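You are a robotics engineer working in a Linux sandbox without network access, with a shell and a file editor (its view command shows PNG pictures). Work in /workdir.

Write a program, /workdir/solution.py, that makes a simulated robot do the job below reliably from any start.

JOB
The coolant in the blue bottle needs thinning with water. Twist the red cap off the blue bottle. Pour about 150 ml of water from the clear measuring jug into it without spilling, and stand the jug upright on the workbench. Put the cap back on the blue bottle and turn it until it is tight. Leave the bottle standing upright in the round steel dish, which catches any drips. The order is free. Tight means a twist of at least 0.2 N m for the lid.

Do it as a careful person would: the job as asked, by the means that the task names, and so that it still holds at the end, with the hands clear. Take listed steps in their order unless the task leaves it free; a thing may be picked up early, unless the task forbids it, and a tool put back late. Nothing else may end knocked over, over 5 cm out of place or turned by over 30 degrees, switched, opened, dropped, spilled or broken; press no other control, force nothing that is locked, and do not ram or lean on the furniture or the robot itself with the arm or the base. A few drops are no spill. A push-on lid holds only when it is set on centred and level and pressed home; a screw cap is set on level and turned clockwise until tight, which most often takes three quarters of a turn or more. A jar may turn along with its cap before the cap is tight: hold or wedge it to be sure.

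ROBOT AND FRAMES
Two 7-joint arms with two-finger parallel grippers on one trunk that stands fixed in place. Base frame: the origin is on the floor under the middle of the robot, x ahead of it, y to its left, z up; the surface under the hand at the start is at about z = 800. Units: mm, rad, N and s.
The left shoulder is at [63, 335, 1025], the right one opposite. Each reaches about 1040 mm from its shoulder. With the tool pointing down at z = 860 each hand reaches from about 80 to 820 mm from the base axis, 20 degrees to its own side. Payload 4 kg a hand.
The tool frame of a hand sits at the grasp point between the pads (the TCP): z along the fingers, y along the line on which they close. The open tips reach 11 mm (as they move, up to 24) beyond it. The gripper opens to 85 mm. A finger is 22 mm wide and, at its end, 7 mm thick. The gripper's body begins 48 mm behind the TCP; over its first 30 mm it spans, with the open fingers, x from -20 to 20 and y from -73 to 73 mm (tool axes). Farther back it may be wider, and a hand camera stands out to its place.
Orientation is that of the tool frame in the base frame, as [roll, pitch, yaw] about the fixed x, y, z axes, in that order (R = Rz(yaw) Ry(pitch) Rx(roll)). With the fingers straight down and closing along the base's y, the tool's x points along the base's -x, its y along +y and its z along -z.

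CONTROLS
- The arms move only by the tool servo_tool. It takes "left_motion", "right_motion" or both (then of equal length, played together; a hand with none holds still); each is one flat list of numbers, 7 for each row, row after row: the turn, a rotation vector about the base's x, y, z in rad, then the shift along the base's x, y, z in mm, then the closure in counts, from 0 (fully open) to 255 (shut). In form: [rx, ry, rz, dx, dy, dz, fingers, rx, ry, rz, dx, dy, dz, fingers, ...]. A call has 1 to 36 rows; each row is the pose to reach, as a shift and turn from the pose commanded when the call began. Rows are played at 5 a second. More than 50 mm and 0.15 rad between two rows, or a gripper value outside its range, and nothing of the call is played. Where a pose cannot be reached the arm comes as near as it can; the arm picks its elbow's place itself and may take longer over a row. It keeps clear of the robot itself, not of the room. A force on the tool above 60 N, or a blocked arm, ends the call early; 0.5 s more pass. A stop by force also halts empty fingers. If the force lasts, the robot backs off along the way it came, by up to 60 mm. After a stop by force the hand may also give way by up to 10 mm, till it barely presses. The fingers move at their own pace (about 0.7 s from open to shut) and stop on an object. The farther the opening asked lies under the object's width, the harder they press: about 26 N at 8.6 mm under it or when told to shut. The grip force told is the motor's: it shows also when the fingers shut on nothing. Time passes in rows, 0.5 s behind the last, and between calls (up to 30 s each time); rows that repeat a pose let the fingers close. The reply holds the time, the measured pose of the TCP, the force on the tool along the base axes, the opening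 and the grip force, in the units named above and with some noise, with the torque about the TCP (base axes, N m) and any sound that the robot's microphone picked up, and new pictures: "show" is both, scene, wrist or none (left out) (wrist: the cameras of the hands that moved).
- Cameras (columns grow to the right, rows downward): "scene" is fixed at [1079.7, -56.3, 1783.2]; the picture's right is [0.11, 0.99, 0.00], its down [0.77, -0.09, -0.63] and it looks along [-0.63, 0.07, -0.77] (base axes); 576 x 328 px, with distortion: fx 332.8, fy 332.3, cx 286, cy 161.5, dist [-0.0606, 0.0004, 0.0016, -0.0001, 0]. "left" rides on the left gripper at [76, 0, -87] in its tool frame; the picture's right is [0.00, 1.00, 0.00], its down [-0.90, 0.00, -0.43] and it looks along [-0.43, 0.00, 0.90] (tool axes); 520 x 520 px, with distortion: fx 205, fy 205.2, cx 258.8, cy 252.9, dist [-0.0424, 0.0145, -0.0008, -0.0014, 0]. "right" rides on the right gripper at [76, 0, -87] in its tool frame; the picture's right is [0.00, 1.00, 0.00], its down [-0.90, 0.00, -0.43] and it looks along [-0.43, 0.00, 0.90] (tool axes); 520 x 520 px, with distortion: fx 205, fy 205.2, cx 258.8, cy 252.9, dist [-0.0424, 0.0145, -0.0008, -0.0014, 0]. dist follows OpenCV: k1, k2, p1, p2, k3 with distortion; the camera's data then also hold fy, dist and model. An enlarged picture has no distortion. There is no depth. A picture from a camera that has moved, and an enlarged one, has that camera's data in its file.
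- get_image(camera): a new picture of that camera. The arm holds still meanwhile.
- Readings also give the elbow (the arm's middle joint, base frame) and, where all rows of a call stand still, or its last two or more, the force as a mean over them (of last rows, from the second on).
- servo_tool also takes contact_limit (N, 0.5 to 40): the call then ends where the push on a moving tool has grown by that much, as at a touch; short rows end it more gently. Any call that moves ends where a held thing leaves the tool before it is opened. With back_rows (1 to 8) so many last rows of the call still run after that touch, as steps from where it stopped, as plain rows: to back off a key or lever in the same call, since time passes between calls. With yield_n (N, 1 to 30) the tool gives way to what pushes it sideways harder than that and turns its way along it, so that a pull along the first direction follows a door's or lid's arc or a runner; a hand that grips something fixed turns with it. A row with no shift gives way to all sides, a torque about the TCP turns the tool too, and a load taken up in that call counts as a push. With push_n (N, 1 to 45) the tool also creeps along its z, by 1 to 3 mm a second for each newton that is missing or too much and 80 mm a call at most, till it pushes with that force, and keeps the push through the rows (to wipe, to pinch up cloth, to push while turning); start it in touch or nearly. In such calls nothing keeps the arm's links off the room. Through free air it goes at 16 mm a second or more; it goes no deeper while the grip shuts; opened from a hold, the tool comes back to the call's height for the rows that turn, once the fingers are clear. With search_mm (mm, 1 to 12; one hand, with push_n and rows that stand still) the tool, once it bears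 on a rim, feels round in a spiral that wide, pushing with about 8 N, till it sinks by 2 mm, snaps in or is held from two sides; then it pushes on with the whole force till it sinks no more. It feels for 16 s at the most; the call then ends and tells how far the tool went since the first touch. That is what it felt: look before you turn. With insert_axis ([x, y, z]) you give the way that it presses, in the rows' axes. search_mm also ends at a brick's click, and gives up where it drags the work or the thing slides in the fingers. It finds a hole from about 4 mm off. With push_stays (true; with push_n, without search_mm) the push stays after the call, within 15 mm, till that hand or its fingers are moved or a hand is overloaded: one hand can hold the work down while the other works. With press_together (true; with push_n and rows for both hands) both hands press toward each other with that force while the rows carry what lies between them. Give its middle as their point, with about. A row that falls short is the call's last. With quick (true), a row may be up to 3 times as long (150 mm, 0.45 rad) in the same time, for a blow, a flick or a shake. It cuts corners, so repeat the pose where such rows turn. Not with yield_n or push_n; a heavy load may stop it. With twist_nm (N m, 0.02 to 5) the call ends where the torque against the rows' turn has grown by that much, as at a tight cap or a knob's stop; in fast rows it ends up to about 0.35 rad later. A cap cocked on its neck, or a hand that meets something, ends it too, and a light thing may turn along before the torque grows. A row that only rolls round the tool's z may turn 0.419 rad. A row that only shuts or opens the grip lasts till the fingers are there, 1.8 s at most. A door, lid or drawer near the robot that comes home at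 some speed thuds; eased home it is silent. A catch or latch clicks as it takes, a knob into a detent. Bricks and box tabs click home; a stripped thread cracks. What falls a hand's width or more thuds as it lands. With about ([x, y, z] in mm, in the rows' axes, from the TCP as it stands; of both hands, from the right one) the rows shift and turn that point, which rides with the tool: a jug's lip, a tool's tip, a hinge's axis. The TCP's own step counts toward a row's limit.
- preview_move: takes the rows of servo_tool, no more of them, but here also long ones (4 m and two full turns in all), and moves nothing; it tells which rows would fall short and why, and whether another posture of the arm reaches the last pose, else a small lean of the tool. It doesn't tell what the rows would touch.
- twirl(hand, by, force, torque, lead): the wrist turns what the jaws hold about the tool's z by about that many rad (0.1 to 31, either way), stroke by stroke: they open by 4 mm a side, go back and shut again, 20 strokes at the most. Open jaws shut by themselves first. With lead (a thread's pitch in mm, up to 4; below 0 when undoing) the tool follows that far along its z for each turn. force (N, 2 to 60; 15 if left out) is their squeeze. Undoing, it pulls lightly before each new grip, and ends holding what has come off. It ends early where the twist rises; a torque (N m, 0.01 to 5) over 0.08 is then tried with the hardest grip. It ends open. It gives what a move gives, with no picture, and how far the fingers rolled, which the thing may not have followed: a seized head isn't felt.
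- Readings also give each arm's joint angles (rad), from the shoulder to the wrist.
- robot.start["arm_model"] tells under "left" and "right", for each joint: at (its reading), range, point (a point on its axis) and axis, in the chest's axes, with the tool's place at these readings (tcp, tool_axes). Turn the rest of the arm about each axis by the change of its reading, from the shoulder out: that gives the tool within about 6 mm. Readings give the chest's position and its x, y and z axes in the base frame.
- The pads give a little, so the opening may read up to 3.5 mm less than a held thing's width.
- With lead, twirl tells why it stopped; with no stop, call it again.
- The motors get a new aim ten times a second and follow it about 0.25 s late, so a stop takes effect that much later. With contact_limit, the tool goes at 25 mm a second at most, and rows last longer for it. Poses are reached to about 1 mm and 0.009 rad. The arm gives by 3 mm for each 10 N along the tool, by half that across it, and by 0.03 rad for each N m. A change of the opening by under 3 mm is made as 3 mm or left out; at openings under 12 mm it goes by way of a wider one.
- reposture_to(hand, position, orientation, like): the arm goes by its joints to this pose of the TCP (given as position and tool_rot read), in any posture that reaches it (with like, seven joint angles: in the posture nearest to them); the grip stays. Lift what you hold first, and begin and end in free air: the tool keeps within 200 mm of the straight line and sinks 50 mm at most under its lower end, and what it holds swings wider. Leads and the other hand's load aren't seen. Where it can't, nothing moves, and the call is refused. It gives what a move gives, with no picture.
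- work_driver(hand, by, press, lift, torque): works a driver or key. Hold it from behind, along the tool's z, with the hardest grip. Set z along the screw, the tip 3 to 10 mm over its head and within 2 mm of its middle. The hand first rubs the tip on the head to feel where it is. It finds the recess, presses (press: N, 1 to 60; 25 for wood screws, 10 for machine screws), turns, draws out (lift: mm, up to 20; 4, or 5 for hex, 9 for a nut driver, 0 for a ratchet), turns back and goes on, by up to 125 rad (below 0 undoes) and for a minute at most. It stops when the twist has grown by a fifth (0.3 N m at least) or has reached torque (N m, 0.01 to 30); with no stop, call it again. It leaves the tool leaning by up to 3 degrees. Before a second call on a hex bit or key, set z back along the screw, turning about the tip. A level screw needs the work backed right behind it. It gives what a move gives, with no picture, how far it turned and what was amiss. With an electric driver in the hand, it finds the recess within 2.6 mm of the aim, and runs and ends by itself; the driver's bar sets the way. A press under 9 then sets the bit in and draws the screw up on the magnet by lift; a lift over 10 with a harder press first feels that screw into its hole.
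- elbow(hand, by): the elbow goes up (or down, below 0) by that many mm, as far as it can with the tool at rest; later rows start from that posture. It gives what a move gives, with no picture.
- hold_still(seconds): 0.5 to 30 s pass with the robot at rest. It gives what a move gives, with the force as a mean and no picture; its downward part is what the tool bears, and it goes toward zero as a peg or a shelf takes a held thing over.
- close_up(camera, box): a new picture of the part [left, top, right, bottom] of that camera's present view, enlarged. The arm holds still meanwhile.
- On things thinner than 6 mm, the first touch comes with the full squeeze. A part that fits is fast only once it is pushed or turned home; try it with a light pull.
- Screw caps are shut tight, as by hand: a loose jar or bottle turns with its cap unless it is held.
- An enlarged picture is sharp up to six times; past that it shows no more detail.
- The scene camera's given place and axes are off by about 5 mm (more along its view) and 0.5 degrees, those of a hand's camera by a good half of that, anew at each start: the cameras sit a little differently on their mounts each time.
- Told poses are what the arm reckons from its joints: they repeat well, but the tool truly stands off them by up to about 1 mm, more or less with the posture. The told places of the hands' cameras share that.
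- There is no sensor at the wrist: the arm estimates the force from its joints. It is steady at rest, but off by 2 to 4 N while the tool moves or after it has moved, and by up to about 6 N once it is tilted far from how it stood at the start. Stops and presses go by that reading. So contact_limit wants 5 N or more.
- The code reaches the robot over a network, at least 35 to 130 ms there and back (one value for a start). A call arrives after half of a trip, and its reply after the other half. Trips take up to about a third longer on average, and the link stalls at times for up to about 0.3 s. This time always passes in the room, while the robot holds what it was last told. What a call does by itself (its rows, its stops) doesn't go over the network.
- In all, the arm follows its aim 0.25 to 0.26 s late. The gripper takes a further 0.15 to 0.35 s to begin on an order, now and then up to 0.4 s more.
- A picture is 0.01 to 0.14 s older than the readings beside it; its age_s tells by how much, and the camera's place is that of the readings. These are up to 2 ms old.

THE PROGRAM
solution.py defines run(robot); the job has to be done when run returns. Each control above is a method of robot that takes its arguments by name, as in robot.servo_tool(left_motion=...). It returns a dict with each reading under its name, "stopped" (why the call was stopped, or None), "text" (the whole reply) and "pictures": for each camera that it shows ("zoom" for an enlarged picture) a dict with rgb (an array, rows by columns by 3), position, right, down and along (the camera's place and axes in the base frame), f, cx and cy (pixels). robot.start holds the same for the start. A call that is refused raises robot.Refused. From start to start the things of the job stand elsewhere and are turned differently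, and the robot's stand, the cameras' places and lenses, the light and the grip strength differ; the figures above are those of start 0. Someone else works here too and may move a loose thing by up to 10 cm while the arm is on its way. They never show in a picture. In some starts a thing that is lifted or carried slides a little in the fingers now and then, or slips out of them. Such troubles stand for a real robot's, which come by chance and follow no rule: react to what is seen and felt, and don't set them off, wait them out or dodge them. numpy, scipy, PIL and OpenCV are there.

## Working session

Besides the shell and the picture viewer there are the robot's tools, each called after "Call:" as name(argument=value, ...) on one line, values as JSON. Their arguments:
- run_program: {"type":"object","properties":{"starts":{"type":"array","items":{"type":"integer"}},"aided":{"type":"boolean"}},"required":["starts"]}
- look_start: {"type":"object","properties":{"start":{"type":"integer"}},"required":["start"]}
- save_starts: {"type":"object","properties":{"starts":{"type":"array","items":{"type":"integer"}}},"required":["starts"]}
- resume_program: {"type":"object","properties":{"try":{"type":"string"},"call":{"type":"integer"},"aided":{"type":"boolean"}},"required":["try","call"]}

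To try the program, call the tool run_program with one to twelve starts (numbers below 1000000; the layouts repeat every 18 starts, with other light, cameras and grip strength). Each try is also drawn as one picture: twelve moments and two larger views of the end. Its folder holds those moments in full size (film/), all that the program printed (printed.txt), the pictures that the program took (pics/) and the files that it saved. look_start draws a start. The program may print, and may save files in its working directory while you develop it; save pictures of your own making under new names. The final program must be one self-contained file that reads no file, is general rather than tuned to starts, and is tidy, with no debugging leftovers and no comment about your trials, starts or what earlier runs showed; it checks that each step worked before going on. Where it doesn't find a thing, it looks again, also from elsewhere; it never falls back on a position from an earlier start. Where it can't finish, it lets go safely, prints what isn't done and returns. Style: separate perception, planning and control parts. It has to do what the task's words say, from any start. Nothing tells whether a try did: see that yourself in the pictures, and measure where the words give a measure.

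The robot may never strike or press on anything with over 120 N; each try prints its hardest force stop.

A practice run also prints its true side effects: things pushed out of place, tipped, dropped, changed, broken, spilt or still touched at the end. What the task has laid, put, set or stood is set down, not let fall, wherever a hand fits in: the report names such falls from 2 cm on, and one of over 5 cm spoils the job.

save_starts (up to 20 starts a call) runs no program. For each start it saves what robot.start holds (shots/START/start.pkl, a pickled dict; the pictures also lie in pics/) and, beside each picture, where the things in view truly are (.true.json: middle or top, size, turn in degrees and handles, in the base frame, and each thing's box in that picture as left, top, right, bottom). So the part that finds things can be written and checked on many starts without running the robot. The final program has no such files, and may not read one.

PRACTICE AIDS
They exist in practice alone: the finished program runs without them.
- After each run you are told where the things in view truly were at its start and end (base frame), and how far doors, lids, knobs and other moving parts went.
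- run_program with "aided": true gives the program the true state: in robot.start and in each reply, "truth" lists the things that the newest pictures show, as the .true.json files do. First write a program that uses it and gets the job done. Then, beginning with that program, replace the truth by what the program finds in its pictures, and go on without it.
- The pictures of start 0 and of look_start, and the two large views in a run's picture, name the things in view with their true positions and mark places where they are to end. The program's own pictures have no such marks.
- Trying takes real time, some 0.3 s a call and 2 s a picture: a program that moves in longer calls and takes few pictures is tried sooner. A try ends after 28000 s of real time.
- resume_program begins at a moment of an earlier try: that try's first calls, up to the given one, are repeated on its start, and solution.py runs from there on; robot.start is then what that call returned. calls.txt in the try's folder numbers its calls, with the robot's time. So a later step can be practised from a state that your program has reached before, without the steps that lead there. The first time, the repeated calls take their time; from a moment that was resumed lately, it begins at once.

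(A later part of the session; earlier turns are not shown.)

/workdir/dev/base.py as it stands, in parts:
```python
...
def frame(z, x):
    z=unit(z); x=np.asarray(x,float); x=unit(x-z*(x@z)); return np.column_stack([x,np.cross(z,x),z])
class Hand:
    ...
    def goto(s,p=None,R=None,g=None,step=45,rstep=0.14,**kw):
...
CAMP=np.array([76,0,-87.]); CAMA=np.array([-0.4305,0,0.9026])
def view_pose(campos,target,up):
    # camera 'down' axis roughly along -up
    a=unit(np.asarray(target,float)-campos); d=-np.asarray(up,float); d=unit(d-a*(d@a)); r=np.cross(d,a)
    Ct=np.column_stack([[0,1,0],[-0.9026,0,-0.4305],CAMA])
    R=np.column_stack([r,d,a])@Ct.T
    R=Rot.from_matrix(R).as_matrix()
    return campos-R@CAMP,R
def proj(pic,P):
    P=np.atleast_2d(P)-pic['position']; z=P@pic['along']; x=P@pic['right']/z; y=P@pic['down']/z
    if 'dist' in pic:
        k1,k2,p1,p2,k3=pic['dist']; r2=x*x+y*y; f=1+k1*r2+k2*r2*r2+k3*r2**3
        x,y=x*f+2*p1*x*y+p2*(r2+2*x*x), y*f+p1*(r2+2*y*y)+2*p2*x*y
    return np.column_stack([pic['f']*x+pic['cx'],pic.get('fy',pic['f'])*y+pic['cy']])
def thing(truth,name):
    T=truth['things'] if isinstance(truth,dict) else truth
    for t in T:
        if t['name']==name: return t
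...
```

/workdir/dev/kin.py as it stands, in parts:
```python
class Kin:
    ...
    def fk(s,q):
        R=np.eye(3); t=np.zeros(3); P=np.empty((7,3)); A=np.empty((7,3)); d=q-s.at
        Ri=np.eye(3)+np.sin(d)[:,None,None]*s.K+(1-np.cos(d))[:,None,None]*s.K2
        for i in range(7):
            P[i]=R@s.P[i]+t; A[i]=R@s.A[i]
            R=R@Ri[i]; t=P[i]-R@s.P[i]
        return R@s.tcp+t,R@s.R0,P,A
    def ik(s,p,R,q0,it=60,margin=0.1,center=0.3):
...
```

```bash
cd /workdir; cat >> dev/base.py <<'EOF'
def zoom(robot,cam,pic,c,rad):
    c=np.asarray(c,float); uv=proj(pic,c)[0]; h=rad*pic['f']/((c-pic['position'])@pic['along'])
    box=[int(uv[0]-h),int(uv[1]-h),int(uv[0]+h),int(uv[1]+h)]
    return robot.close_up(camera=cam,box=box)['pictures']['zoom']
def best_q(K,p,R,q0,n=8,seed=0):
    rng=np.random.default_rng(seed); best=None
    for k in range(n):
        qq=np.array(q0,float)
        if k: qq[6]=rng.uniform(-3,3); qq[:6]+=rng.normal(0,0.5,6)*(k>2)
        q,e=K.ik(p,R,qq)
        if e<2:
            P=K.fk(q)[2]
            sc=np.min(np.minimum(q-K.rng[:,0],K.rng[:,1]-q))-0.03*np.abs(q-q0).sum()-max(0,1150-P[3,2])/200
            if best is None or sc>best[0]: best=(sc,q)
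    return None if best is None else best[1]
def repost(H,p,R):
    K=Kin(H.r.start,H.n); q=best_q(K,p,R,np.array(H.last[H.n+'_joint angles']))
    o=H.r.reposture_to(hand=H.n,position=[float(x) for x in p],orientation=[float(x) for x in Rot.from_matrix(R).as_euler('xyz')],like=[float(x) for x in q])
    H.p=np.array(p,float); H.R=R; H.last=o
    print('repost',q.round(2),o[H.n+'_joint angles'],o['stopped'],o['time'])
    return o
EOF
cat dev/base.py dev/kin.py > solution.py; cat >> solution.py <<'EOF'
def run(robot):
    s=robot.start
    J=thing(s['truth'],'measuring jug'); B=thing(s['truth'],'coolant bottle')
    R=Hand(robot,'right'); L=Hand(robot,'left')
    pics=[]
    jc=np.array(J['centre']); bc=np.array(B['centre'])
    L.goto([330,300,1233])
    R.goto([450,-400,1200])
    for cp in [jc+[0,0,330],jc+[-80,0,330]]:
        p,Rm=view_pose(cp,jc,[-1,0,0])
        o=R.goto(p,Rm,show='wrist')
        pics.append(zoom(robot,'right',o['pictures']['right'],jc+[0,0,60],100))
    Rm=frame([0,1,0],[0,0,1])
    repost(R,np.array([540,-480,1100.]),Rm)
    for z in [950,860,800]:
        o=R.goto([545,-520,z-76],Rm,show='wrist') if z>900 else R.goto([545,-520,z-76],Rm,show='wrist')
        pic=o['pictures']['right']
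        pics.append(zoom(robot,'right',pic,jc,110))
        pics.append(zoom(robot,'right',pic,jc+[-65,0,25],60))
        pics.append(zoom(robot,'right',pic,jc+[65,0,50],40))
        if z==860: break
    # bottle from the left
    yb=np.radians(B['yaw']); u=np.array([np.cos(yb),np.sin(yb),0]); v=np.array([-u[1],u[0],0])
    Rm=frame(-v,[0,0,1])
    repost(L,np.r_[bc[:2],1100]+v*230,Rm)
    o=L.goto(np.r_[bc[:2],930]+v*230,Rm,show='wrist')
    pics.append(zoom(robot,'left',o['pictures']['left'],bc,125))
    pics.append(zoom(robot,'left',o['pictures']['left'],bc+[0,0,85],62))
    for t in [0.5,1,2,5,5]:
        o=robot.hold_still(seconds=t); print(t,o['left_contact_force'],o['left_torque'],o['right_contact_force'],o['right_torque'])
    print(o['text'])
    pickle.dump(pics,open('zooms.pkl','wb'))
EOF
cat > dev/mont.py <<'EOF'
import sys,pickle,numpy as np,cv2
from PIL import Image
def mont(ims,out,cols=3,scale=1):
    if scale!=1: ims=[cv2.resize(a,None,fx=scale,fy=scale,interpolation=cv2.INTER_AREA if scale<1 else cv2.INTER_CUBIC) for a in ims]
    ims=[np.dstack([a]*3) if a.ndim==2 else a for a in ims]
    H=max(a.shape[0] for a in ims);W=max(a.shape[1] for a in ims)
    ims=[np.pad(a,((0,H-a.shape[0]),(0,W-a.shape[1]),(0,0))) for a in ims]
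    while len(ims)%cols: ims.append(np.zeros((H,W,3),np.uint8))
    Image.fromarray(np.vstack([np.hstack(ims[i:i+cols]) for i in range(0,len(ims),cols)])).save(out)
if __name__=='__main__':
    Z=pickle.load(open(sys.argv[1],'rb'))
    idx=eval(sys.argv[2]) if len(sys.argv)>2 else range(len(Z))
    mont([Z[i]['rgb'] for i in idx],'/workdir/v/a.png',int(sys.argv[3]) if len(sys.argv)>3 else 3,float(sys.argv[4]) if len(sys.argv)>4 else 1)
EOF
```

```text
(no output)
```

Call:
run_program(starts=[4], aided=true)

```text
start 4: the program ran to its end; ended at 54 s after 24 calls; force stops 0; side effects: none; picture: runs/003_start4/film.png
truly, at the start (base frame, mm): coolant bottle middle [543.0, -156.0, 911.0], turned 24.0 degrees; measuring jug middle [567.0, -311.0, 872.0], turned -180.0 degrees; workbench top [833.0, 276.0, 800.0], turned -90.0 degrees; steel parts dish middle [807.0, -175.0, 821.0], turned -170.0 degrees; lid middle [543.0, -156.0, 1015.0], turned 24.0 degrees
truly, at the end (base frame, mm): coolant bottle middle [543.0, -156.0, 911.0], turned 24.0 degrees; measuring jug middle [567.0, -311.0, 872.0], turned -180.0 degrees; workbench top [833.0, 276.0, 800.0], turned -90.0 degrees; steel parts dish middle [807.0, -175.0, 821.0], turned -170.0 degrees; pliers middle [722.0, -362.0, 808.0], turned -82.0 degrees; lid middle [543.0, -156.0, 1015.0], turned 24.0 degrees; extension bar middle [702.0, 50.0, 807.0], turned 2.0 degrees; new pump inlet nut middle [811.0, 43.0, 937.0], turned to -0.0 degrees (shut 0.0, open 360.0); spanner middle [725.0, 280.0, 804.0], turned -86.0 degrees; socket middle [819.0, 172.0, 813.0], turned -55.0 degrees; socket middle [815.0, 208.0, 813.0], turned -75.0 degrees; socket middle [819.0, 244.0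, 813.0], turned -95.0 degrees; socket middle [815.0, 280.0, 813.0], turned -115.0 degrees
truly, parts that move: new pump inlet nut turns from 0 (shut) to 360 (open) degrees: -0 at the start, -0 to -0 on the way, -0 at the end
ht_tool_rot: [3.141, -0.012, 3.142]
right_contact_force: [1.5, 1.1, 0.2]
right_torque: [-0.21, 0.3, 0.03]
right_opening: 85.2
right_gripper_force: 0.0
right_joint angles: [2.515, -0.316, 2.356, 1.25, 0.22, 1.674, 3.03]
right_elbow: [172.2, -391.0, 1426.0]
r
repost [ 1.98 -1.41  1.71  0.9  -0.21  1.85  1.58] [1.995, -1.351, 1.876, 0.892, -0.335, 1.876, 1.665] None 14.2
err right [ 0.2 -1.5 78.2] time: 17.6
left_position: [330.9, 299.6, 1233.2]
left_tool_rot: [3.141, 0.0, 3.142]
left_contact_force: [3.0, -0.4, -0.2]
left_torque: [0.03, 0.44, 0.1]
left_opening: 85.2
left_gripper_force: 0.0
left_joint angles: [0.283, -0.068, 0.157, 1.321, 0.01, 1.887, 3.019]
left_elbow: [34.8, 343.0, 1444.9]
right_position: [545.2, -521.5, 862.2]
right_tool_rot: [0.506, -1.571, -2.093]
right_contact_force: [1.9, 3.0, -3.9]
right_torque: [0.48, 0.06, -0.16]
right_opening: 85.2
right_gripper_force: 0.2
right_joint angles: [2.094, -1.751, 1.899, 0.529, -0.021, 2.047, 1.934]
right_elbow: [279.1, -683.0, 955.
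repost [-0.87  1.   -1.37  2.41 -2.3   0.59 -2.76] [-0.874, 1.0, -1.368, 2.405, -2.299, 0.585, -2.761] None 36.2
0.5 [2.8, -3.0, -2.9] [-0.45, -0.34, -0.2] [1.7, 4.1, -5.6] [0.68, 0.29, -0.26]
1 [2.9, -3.1, -3.0] [-0.46, -0.33, -0.19] [1.5, 4.1, -5.5] [0.66, 0.27, -0.28]
2 [2.9, -3.0, -3.0] [-0.47, -0.33, -0.21] [1.6, 4.1, -5.6] [0.68, 0.27, -0.25]
5 [2.8, -3.0, -3.0] [-0.46, -0.34, -0.21] [1.5, 4.1, -5.6] [0.67, 0.29, -0.26]
5 [2.8, -3.1, -2.9] [-0.45, -0.34, -0.18] [1.5, 4.1, -5.6] [0.67, 0.28, -0.26]
time: 54.0
left_position: [449.3, 54.3, 930.2]
left_tool_rot: [2.774, -1.571, -0.784]
left_contact_force: [2.8, -3.1, -2.9]
left_mean force: [2.8, -3.08, -2.94]
left_torque: [-0.45, -0.34, -0.18]
left_opening: 85.2
left_gripper_force: 0.1
left_joint angles: [-0.698, 1.424, -0.901, 2.393, -2.08, 0.799, -2.389]
left_elbow: [373.9, 602.9, 1091.1]
right_position: [545.2, -521.8, 862.3]
right_tool_rot: [0.25, -1.571, -1.834]
right_contact_force: [1.5, 4.1, -5.6]
right_mean force: [1.52, 4.11, -5.53]
right_torque: [0.67, 0.28, -0.26]
right_opening: 85.2
right_gripper_force: 0.0
right_joint angles: [2.094, -1.751, 1.899, 0.527, -0.019, 2.049, 1.932]
right_elbow: [279.1, -683.0, 955.0]
chest position: [0.1, -0.1, 1024.9]
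chest axes: [[1.0, 0.0, 0.0], [0.0, 1.0, 0.0], [0.0, 0.0, 1.0]]
```

```bash
cd /workdir; python3 dev/mont.py runs/003_start4/zooms.pkl "[0,2,3,5,6,7,8,9,1]"; grep -v "^left\|^right_\|^chest" runs/003_start4/printed.txt | head -20
```

```text
err right [-64.04383512 -37.6         46.04325388] time: 8.2
r
err right [-64.97605292 -38.          45.37427969] time: 9.3
r
repost [ 1.98 -1.41  1.71  0.9  -0.21  1.85  1.58] [1.995, -1.351, 1.876, 0.892, -0.335, 1.876, 1.665] None 14.2
err right [ 0.2 -1.5 78.2] time: 17.6
repost [-0.87  1.   -1.37  2.41 -2.3   0.59 -2.76] [-0.874, 1.0, -1.368, 2.405, -2.299, 0.585, -2.761] None 36.2
0.5 [2.8, -3.0, -2.9] [-0.45, -0.34, -0.2] [1.7, 4.1, -5.6] [0.68, 0.29, -0.26]
1 [2.9, -3.1, -3.0] [-0.46, -0.33, -0.19] [1.5, 4.1, -5.5] [0.66, 0.27, -0.28]
2 [2.9, -3.0, -3.0] [-0.47, -0.33, -0.21] [1.6, 4.1, -5.6] [0.68, 0.27, -0.25]
5 [2.8, -3.0, -3.0] [-0.46, -0.34, -0.21] [1.5, 4.1, -5.6] [0.67, 0.29, -0.26]
5 [2.8, -3.1, -2.9] [-0.45, -0.34, -0.18] [1.5, 4.1, -5.6] [0.67, 0.28, -0.26]
time: 54.0
```

View /workdir/v/a.png

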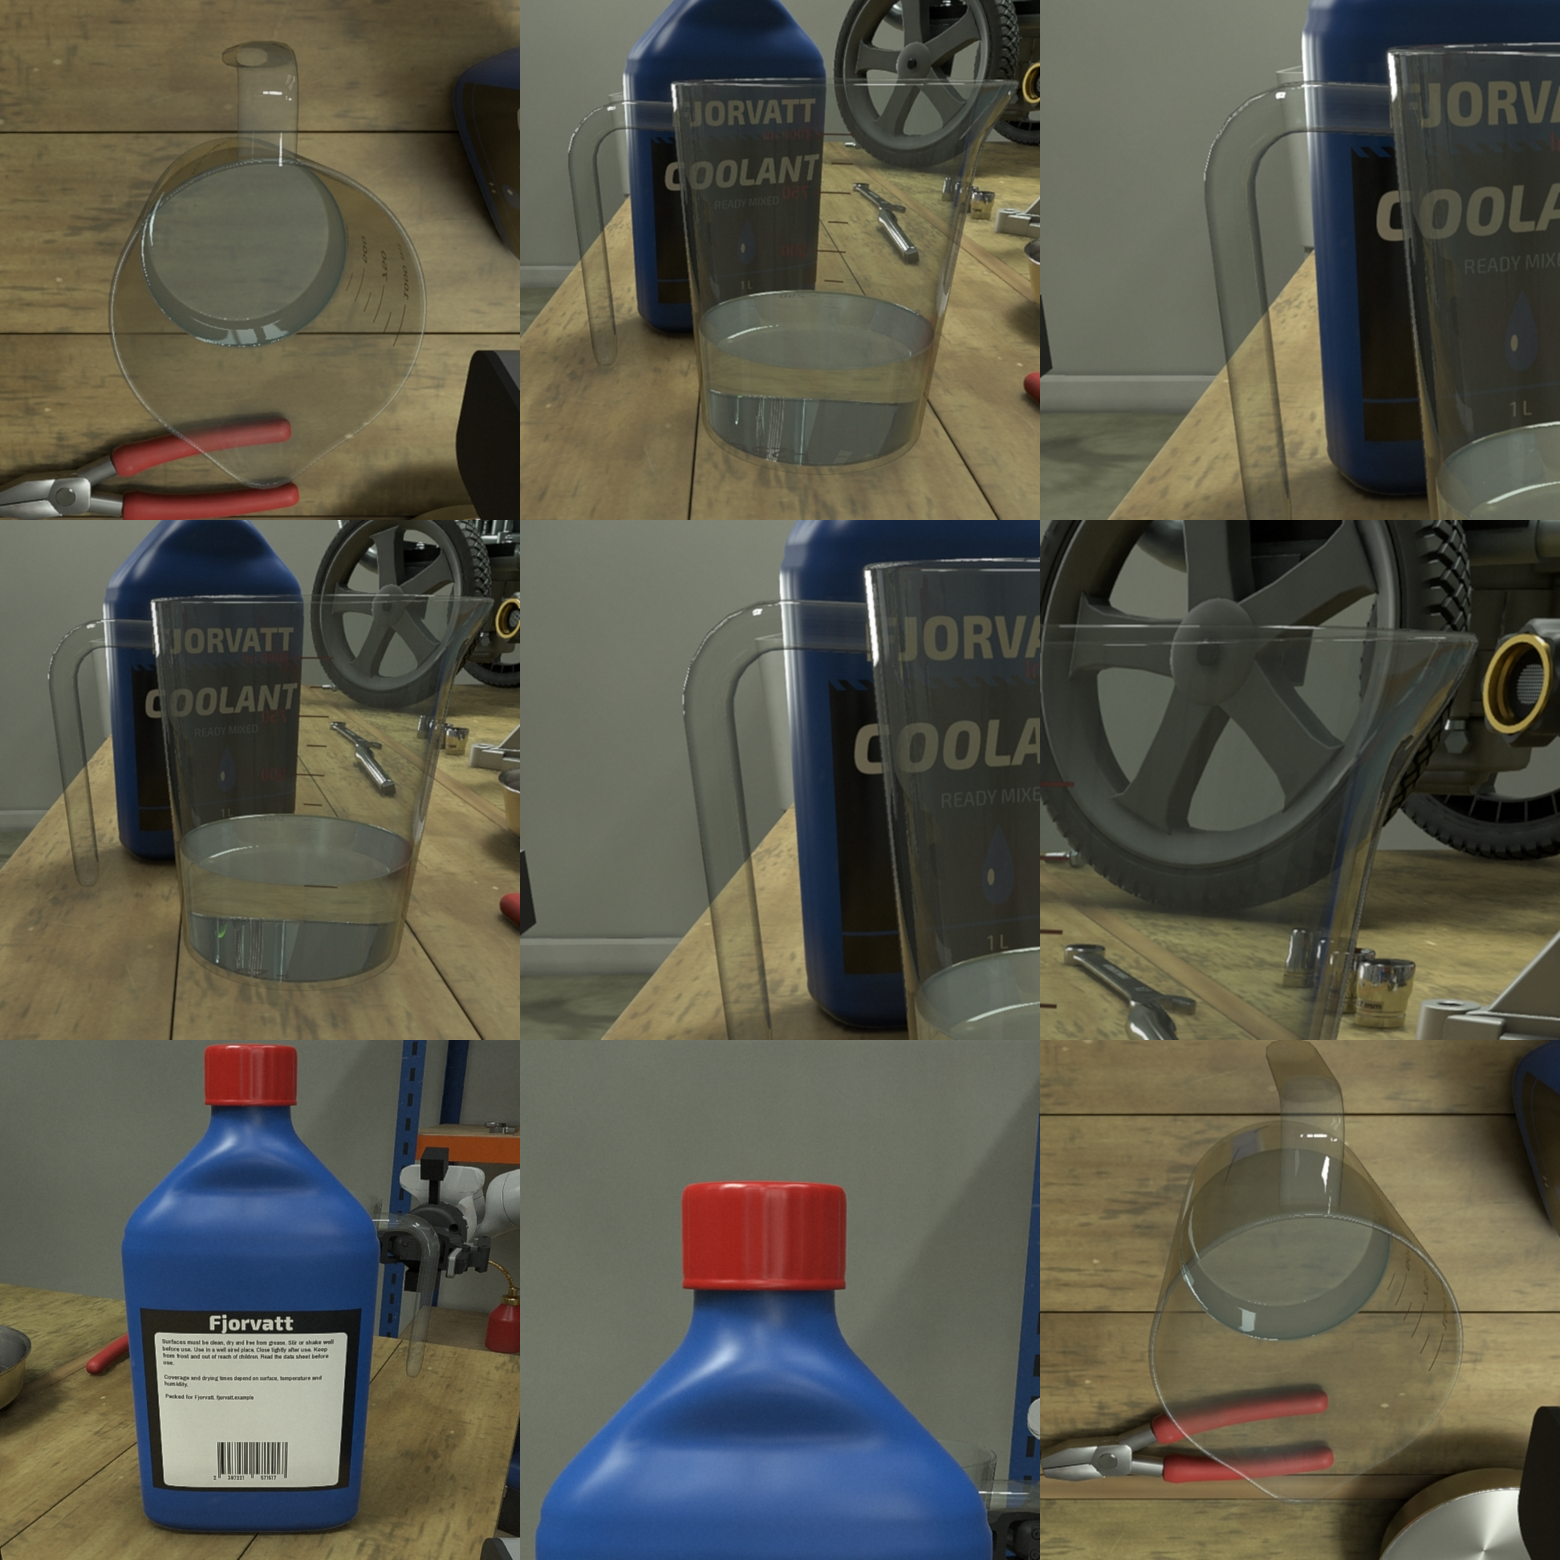

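```bash
cd /workdir; cat > dev/t3.py <<'EOF'
exec(open('dev/base.py').read())
import cv2,sys
sys.path.insert(0,'dev'); from mont import mont
Z=pickle.load(open('runs/003_start4/zooms.pkl','rb'))
def rect(pic,o,u,v,ur,vr,s=5):
    U,V=np.meshgrid(np.arange(ur[0],ur[1],1/s),np.arange(vr[1],vr[0],-1/s))
    P=o+U[...,None]*u+V[...,None]*v
    uv=proj(pic,P.reshape(-1,3)).reshape(*U.shape,2).astype(np.float32)
    im=cv2.remap(pic['rgb'],uv[...,0],uv[...,1],cv2.INTER_CUBIC)
    im=np.clip(im*1.5,0,255).astype(np.uint8)
    for a in range(int(np.ceil(ur[0]/10))*10,ur[1],10):
        for b in range(int(np.ceil(vr[0]/10))*10,vr[1],10):
            c=(int((a-ur[0])*s),int((vr[1]-b)*s)); cv2.circle(im,c,1,(0,255,0) if (a%50 and b%50) else (255,0,0),-1)
        cv2.putText(im,str(a),(int((a-ur[0])*s)-10,12),0,0.35,(255,255,0))
    for b in range(int(np.ceil(vr[0]/10))*10,vr[1],10): cv2.putText(im,str(b),(0,int((vr[1]-b)*s)+3),0,0.35,(255,255,0))
    return im
a=rect(Z[5],np.array([567,-311,800.]),np.array([1,0,0]),np.array([0,0,1]),(-100,100),(-20,160))
yb=np.radians(24); u=np.array([np.cos(yb),np.sin(yb),0])
b=rect(Z[8],np.array([543,-156,800.]),-u,np.array([0,0,1]),(-70,70),(-10,235),3.7)
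from PIL import Image
H=max(len(a),len(b))
Image.fromarray(np.hstack([np.pad(x,((0,H-len(x)),(0,0),(0,0))) for x in (a,b)])).save('v/a.png')
EOF
python3 dev/t3.py
```

```text
(no output)
```

View /workdir/v/a.png

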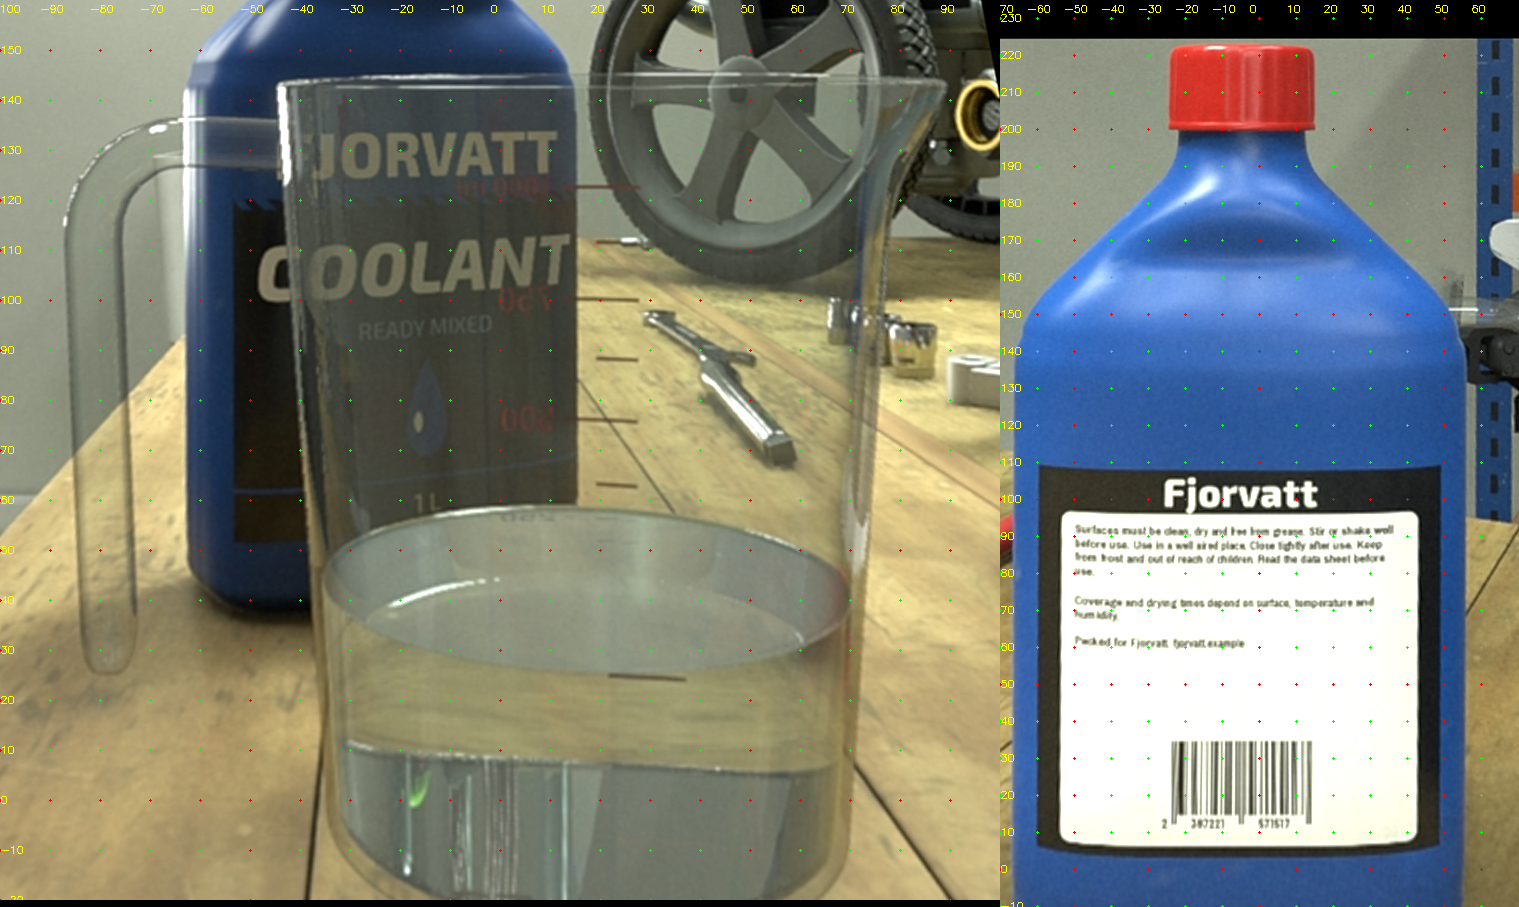

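```bash
cd /workdir; cat dev/base.py dev/kin.py > solution.py; cat >> solution.py <<'EOF'
def run(robot):
    s=robot.start
    J=thing(s['truth'],'measuring jug')
    R=Hand(robot,'right'); L=Hand(robot,'left')
    L.goto([330,300,1233])
    def rep(tag,o):
        J=thing(o['truth'],'measuring jug')
        print(tag,o['stopped'],'open',o['right_opening'],'gf',o['right_gripper_force'],'F',o['right_contact_force'],o['right_torque'],o['right_position'],J)
        return J
    for tilt,zg,rg in [(0,112,80),(45,118,77),(90,105,76),(0,128,62)]:
        ya=np.radians(J['yaw']); h=np.array([np.cos(ya),np.sin(ya),0]); t=np.radians(tilt)
        z=-h*np.sin(t)+np.array([0,0,-1])*np.cos(t); x=-h*np.cos(t)+np.array([0,0,1])*np.sin(t)
        Rm=frame(z,x); p=np.r_[J['centre'][:2],800+zg]+h*rg
        print('=====',tilt,zg,rg)
        repost(R,p-z*70+[0,0,100],Rm)
        R.goto(p-z*70,g=110)
        o=R.goto(p,step=20,show='both'); rep('at',o)
        R.goto(g=255); o=R.goto(show='both'); rep('shut',o)
        o=R.goto(p+[0,0,30],step=6,show='both'); rep('lift',o)
        robot.hold_still(seconds=10)
        o=R.goto(show='both'); rep('10s',o)
        o=R.goto(p,step=6,show='both'); rep('down',o)
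        R.goto(g=110); R.goto(p-z*70); o=R.goto(p-z*70+[0,0,100],show='both'); J=rep('away',o)
EOF
```

```text
(no output)
```

Call:
run_program(starts=[11], aided=true)

```text
start 11: the program ran to its end; ended at 111 s after 49 calls; force stops 0; side effects: none; picture: runs/004_start11/film.png
truly, at the start (base frame, mm): coolant bottle middle [412.0, 47.0, 911.0], turned 35.0 degrees; measuring jug middle [440.0, -214.0, 872.0], turned -84.0 degrees; workbench top [733.0, 226.0, 800.0], turned -90.0 degrees; steel parts dish middle [675.0, -220.0, 821.0], turned -90.0 degrees; lid middle [412.0, 47.0, 1015.0], turned 35.0 degrees
truly, at the end (base frame, mm): coolant bottle middle [412.0, 47.0, 911.0], turned 35.0 degrees; measuring jug middle [440.0, -219.0, 872.0], turned -85.0 degrees; workbench top [733.0, 226.0, 800.0], turned -90.0 degrees; steel parts dish middle [675.0, -220.0, 821.0], turned -90.0 degrees; lid middle [412.0, 47.0, 1015.0], turned 35.0 degrees; pliers middle [622.0, -412.0, 808.0], turned -82.0 degrees; new pump inlet nut middle [711.0, -7.0, 937.0], turned to -0.0 degrees (shut 0.0, open 360.0); extension bar middle [602.0, 0.0, 807.0], turned 2.0 degrees
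truly, parts that move: new pump inlet nut turns from 0 (shut) to 360 (open) degrees: -0 at the start, -0 to -0 on the way, -0 at the end; new pump soap barb slides from 0 (shut) to 0 (open) mm: 0 at the start, 0 to 0 on the way, 0 at the end
.4] {'name': 'measuring jug', 'centre': [441.0, -225.0, 888.0], 'size': [173.0, 120.0, 145.0], 'yaw': -85.0, 'tilt': 10, 'foot_top_z': [802.0, 975.0], 'handles': [[447.0, -302.0, 909.0]]}
down None open 21.1 gf 38.9 F [-0.2, -1.2, 2.0] [0.35, 0.0, 0.08] [446.9, -292.2, 907.4] {'name': 'measuring jug', 'centre': [440.0, -218.0, 873.0], 'size': [173.0, 120.0, 145.0], 'yaw': -85.0, 'tilt': 1, 'foot_top_z': [800.0, 947.0], 'handles': [[447.0, -298.0, 882.0]]}
away None open 48.0 gf 0.0 F [1.6, 2.6, -2.2] [0.15, 0.1, 0.01] [452.8, -361.2, 1005.5] {'name': 'measuring jug', 'centre': [440.0, -218.0, 872.0], 'size': [173.0, 120.0, 145.0], 'yaw': -85.0, 'tilt': 0, 'foot_top_z': [800.0, 945.0], 'handles': [[447.0, -298.0, 880.0]]}
===== 0 128 62
repost [-0.58  0.31 -0.97  1.47  0.25  1.5   1.27] [-0.588, 0.309, -0.984, 1.466, 0.257, 1.503, 1.271] None 86.9
at None open 48.0 gf 0.1 F [-0.8, -0.9, 0.9] [0.16, -0.2, 0.08] [445.5, -280.1, 927.5] {'name': 'measuring jug', 'centre': [440.0, -218.0, 872.0], 'size': [173.0, 120.0, 145.0], 'yaw': -85.0, 'tilt': 0, 'foot_top_z': [800.0, 945.0], 'handles': [[447.0, -298.0, 880.0]]}
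shut None open 21.7 gf 39.1 F [0.3, -0.6, 0.8] [0.14, -0.18, 0.01] [445.6, -280.2, 927.8] {'name': 'measuring jug', 'centre': [440.0, -218.0, 872.0], 'size': [173.0, 120.0, 145.0], 'yaw': -85.0, 'tilt': 0, 'foot_top_z': [800.0, 945.0], 'handles': [[447.0, -298.0, 880.0]]}
lift None open 21.7 gf 38.7 F [-0.9, 0.4, -4.6] [-0.39, -0.21, -0.29] [445.3, -280.2, 958.2] {'name': 'measuring jug', 'centre': [440.0, -219.0, 902.0], 'size': [173.0, 120.0, 145.0], 'yaw': -85.0, 'tilt': 1, 'foot_top_z': [828.0, 976.0], 'handles': [[447.0, -299.0, 910.0]]}
10s None open 21.7 gf 38.9 F [-0.9, 0.5, -4.5] [-0.39, -0.21, -0.27] [445.1, -280.2, 957.7] {'name': 'measuring jug', 'centre': [440.0, -219.0, 901.0], 'size': [173.0, 120.0, 145.0], 'yaw': -85.0, 'tilt': 1, 'foot_top_z': [827.0, 975.0], 'handles': [[447.0, -299.0, 910.0]]}
down None open 21.7 gf 38.5 F [0.3, 0.2, -0.9] [-0.2, -0.1, 0.06] [445.4, -280.0, 928.7] {'name': 'measuring jug', 'centre': [440.0, -218.0, 873.0], 'size': [173.0, 120.0, 145.0], 'yaw': -85.0, 'tilt': 0, 'foot_top_z': [800.0, 946.0], 'handles': [[447.0, -298.0, 881.0]]}
away None open 48.0 gf 0.1 F [0.1, -0.3, -1.4] [0.08, -0.08, -0.09] [445.4, -279.7, 1097.7] {'name': 'measuring jug', 'centre': [440.0, -219.0, 872.0], 'size': [173.0, 120.0, 145.0], 'yaw': -85.0, 'tilt': 0, 'foot_top_z': [800.0, 945.0], 'handles': [[447.0, -299.0, 880.0]]}
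```

```bash
cd /workdir; sed "s/'name': 'measuring jug', //; s/'size': \[173.0, 120.0, 145.0\], //" runs/004_start11/printed.txt | grep -v "^at\|^away" | cut -c1-250; ls runs/004_start11/pics | grep png | tr '\n' ' '
```

```text
===== 0 112 80
repost [ 0.12  0.19  0.03  1.53 -0.01  1.42  1.59] [0.112, 0.188, 0.026, 1.531, -0.003, 1.422, 1.593] None 5.1
shut None open 22.0 gf 39.0 F [1.1, 0.5, 0.3] [0.03, -0.05, 0.11] [448.2, -293.6, 912.1] {'centre': [440.0, -214.0, 872.0], 'yaw': -85.0, 'tilt': 0, 'foot_top_z': [800.0, 945.0], 'handles': [[448.0, -294.0, 880.0]]}
lift None open 22.0 gf 38.9 F [0.0, -1.6, -4.9] [-0.01, -0.12, -0.25] [447.6, -294.0, 942.3] {'centre': [440.0, -220.0, 885.0], 'yaw': -84.0, 'tilt': 13, 'foot_top_z': [794.0, 976.0], 'handles': [[448.0, -297.0, 910.0]]}
10s None open 22.0 gf 38.8 F [0.1, -1.7, -3.8] [0.09, -0.12, -0.27] [447.6, -293.8, 942.3] {'centre': [440.0, -220.0, 885.0], 'yaw': -84.0, 'tilt': 13, 'foot_top_z': [794.0, 976.0], 'handles': [[448.0, -296.0, 910.0]]}
down None open 22.0 gf 38.9 F [0.5, -1.0, 0.0] [0.08, -0.13, 0.04] [447.9, -293.9, 912.5] {'centre': [440.0, -214.0, 873.0], 'yaw': -85.0, 'tilt': 0, 'foot_top_z': [800.0, 946.0], 'handles': [[448.0, -294.0, 880.0]]}
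===== 45 118 77
repost [-0.78  0.48 -0.42  1.51 -0.5   1.58  2.13] [-0.778, 0.476, -0.41, 1.511, -0.504, 1.583, 2.131] None 32.0
shut None open 21.7 gf 38.7 F [1.3, 0.0, -0.5] [-0.03, 0.13, 0.18] [446.4, -290.2, 918.3] {'centre': [440.0, -214.0, 872.0], 'yaw': -85.0, 'tilt': 0, 'foot_top_z': [800.0, 945.0], 'handles': [[446.0, -294.0, 880.0]]}
lift None open 21.7 gf 39.2 F [-1.4, 0.6, -5.4] [-0.4, -0.34, -0.34] [446.6, -290.7, 947.6] {'centre': [440.0, -215.0, 901.0], 'yaw': -85.0, 'tilt': 1, 'foot_top_z': [827.0, 975.0], 'handles': [[447.0, -295.0, 909.0]]}
10s None open 21.7 gf 39.1 F [-1.3, 0.6, -5.4] [-0.4, -0.33, -0.34] [446.7, -290.7, 947.2] {'centre': [440.0, -216.0, 899.0], 'yaw': -85.0, 'tilt': 2, 'foot_top_z': [824.0, 974.0], 'handles': [[447.0, -296.0, 909.0]]}
down None open 21.7 gf 38.6 F [-0.5, -0.1, 0.4] [0.06, -0.01, 0.23] [446.8, -291.1, 919.5] {'centre': [440.0, -215.0, 873.0], 'yaw': -85.0, 'tilt': 1, 'foot_top_z': [800.0, 946.0], 'handles': [[447.0, -295.0, 881.0]]}
===== 90 105 76
repost [-1.19  1.29 -1.02  1.49 -0.39  1.54  2.06] [-1.19, 1.286, -1.026, 1.489, -0.391, 1.536, 2.059] None 59.4
shut None open 21.1 gf 38.8 F [0.9, 1.6, -1.4] [0.2, -0.22, 0.09] [446.4, -291.5, 905.0] {'centre': [440.0, -216.0, 872.0], 'yaw': -85.0, 'tilt': 0, 'foot_top_z': [800.0, 945.0], 'handles': [[446.0, -296.0, 880.0]]}
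lift None open 21.1 gf 38.1 F [2.0, 1.8, -7.5] [0.0, -0.02, 0.15] [447.0, -292.4, 934.7] {'centre': [441.0, -220.0, 895.0], 'yaw': -85.0, 'tilt': 5, 'foot_top_z': [815.0, 975.0], 'handles': [[447.0, -300.0, 909.0]]}
10s None open 21.1 gf 39.3 F [2.1, 1.7, -7.4] [0.03, -0.02, 0.15] [447.1, -292.3, 934.4] {'centre': [441.0, -225.0, 888.0], 'yaw': -85.0, 'tilt': 10, 'foot_top_z': [802.0, 975.0], 'handles': [[447.0, -302.0, 909.0]]}
down None open 21.1 gf 38.9 F [-0.2, -1.2, 2.0] [0.35, 0.0, 0.08] [446.9, -292.2, 907.4] {'centre': [440.0, -218.0, 873.0], 'yaw': -85.0, 'tilt': 1, 'foot_top_z': [800.0, 947.0], 'handles': [[447.0, -298.0, 882.0]]}
===== 0 128 62
repost [-0.58  0.31 -0.97  1.47  0.25  1.5   1.27] [-0.588, 0.309, -0.984, 1.466, 0.257, 1.503, 1.271] None 86.9
shut None open 21.7 gf 39.1 F [0.3, -0.6, 0.8] [0.14, -0.18, 0.01] [445.6, -280.2, 927.8] {'centre': [440.0, -218.0, 872.0], 'yaw': -85.0, 'tilt': 0, 'foot_top_z': [800.0, 945.0], 'handles': [[447.0, -298.0, 880.0]]}
lift None open 21.7 gf 38.7 F [-0.9, 0.4, -4.6] [-0.39, -0.21, -0.29] [445.3, -280.2, 958.2] {'centre': [440.0, -219.0, 902.0], 'yaw': -85.0, 'tilt': 1, 'foot_top_z': [828.0, 976.0], 'handles': [[447.0, -299.0, 910.0]]}
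10s None open 21.7 gf 38.9 F [-0.9, 0.5, -4.5] [-0.39, -0.21, -0.27] [445.1, -280.2, 957.7] {'centre': [440.0, -219.0, 901.0], 'yaw': -85.0, 'tilt': 1, 'foot_top_z': [827.0, 975.0], 'handles': [[447.0, -299.0, 910.0]]}
down None open 21.7 gf 38.5 F [0.3, 0.2, -0.9] [-0.2, -0.1, 0.06] [445.4, -280.0, 928.7] {'centre': [440.0, -218.0, 873.0], 'yaw': -85.0, 'tilt': 0, 'foot_top_z': [800.0, 946.0], 'handles': [[447.0, -298.0, 881.0]]}
000_left.png 000_right.png 000_scene.png 005_right.png 005_scene.png 007_right.png 007_scene.png 008_right.png 008_scene.png 011_right.png 011_scene.png 012_right.png 012_scene.png 015_right.png 015_scene.png 018_right.png 018_scene.png 020_right.png 020_scene.png 021_right.png 021_scene.png 024_right.png 024_scene.png 025_right.png 025_scene.png 028_right.png 028_scene.png 031_right.png 031_scene.png 033_right.png 033_scene.png 034_right.png 034_scene.png 037_right.png 037_scene.png 038_right.png 038_scene.png 041_right.png 041_scene.png 044_right.png 044_scene.png 046_right.png 046_scene.png 047_right.png 047_scene.png 050_right.png 050_scene.png 051_right.png 051_scene.png 054_right.png 054_scene.png 
```

```bash
cd /workdir; cat dev/base.py dev/kin.py > solution.py; cat >> solution.py <<'EOF'
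def run(robot):
    s=robot.start
    J=thing(s['truth'],'measuring jug'); jc=np.array(J['centre'])
    R=Hand(robot,'right'); L=Hand(robot,'left')
    pics=[]
    L.goto([330,300,1233],g=255); o=L.goto(); gl=o['left_gripper_force']
    R.goto(g=255); o=R.goto(); gr=o['right_gripper_force']; R.goto(g=0)
    rng=np.random.default_rng(int(jc[0]))
    for off in ([-150,0,330],[-40,0,330]):
        cp=jc+off+np.r_[rng.normal(0,8,2),0]
        Rm=frame([0,0,-1],[-1,0,0]); o=R.goto(cp-Rm@CAMP,Rm,show='wrist')
        pics.append(o['pictures']['right'])
        pics.append(zoom(robot,'right',o['pictures']['right'],jc+[0,0,50],120))
    pickle.dump(dict(pics=pics,truth=o['truth'],start={k:v for k,v in s.items()}),open('data.pkl','wb'))
    print('GRIP',gl,gr)
EOF
```

```text
(no output)
```

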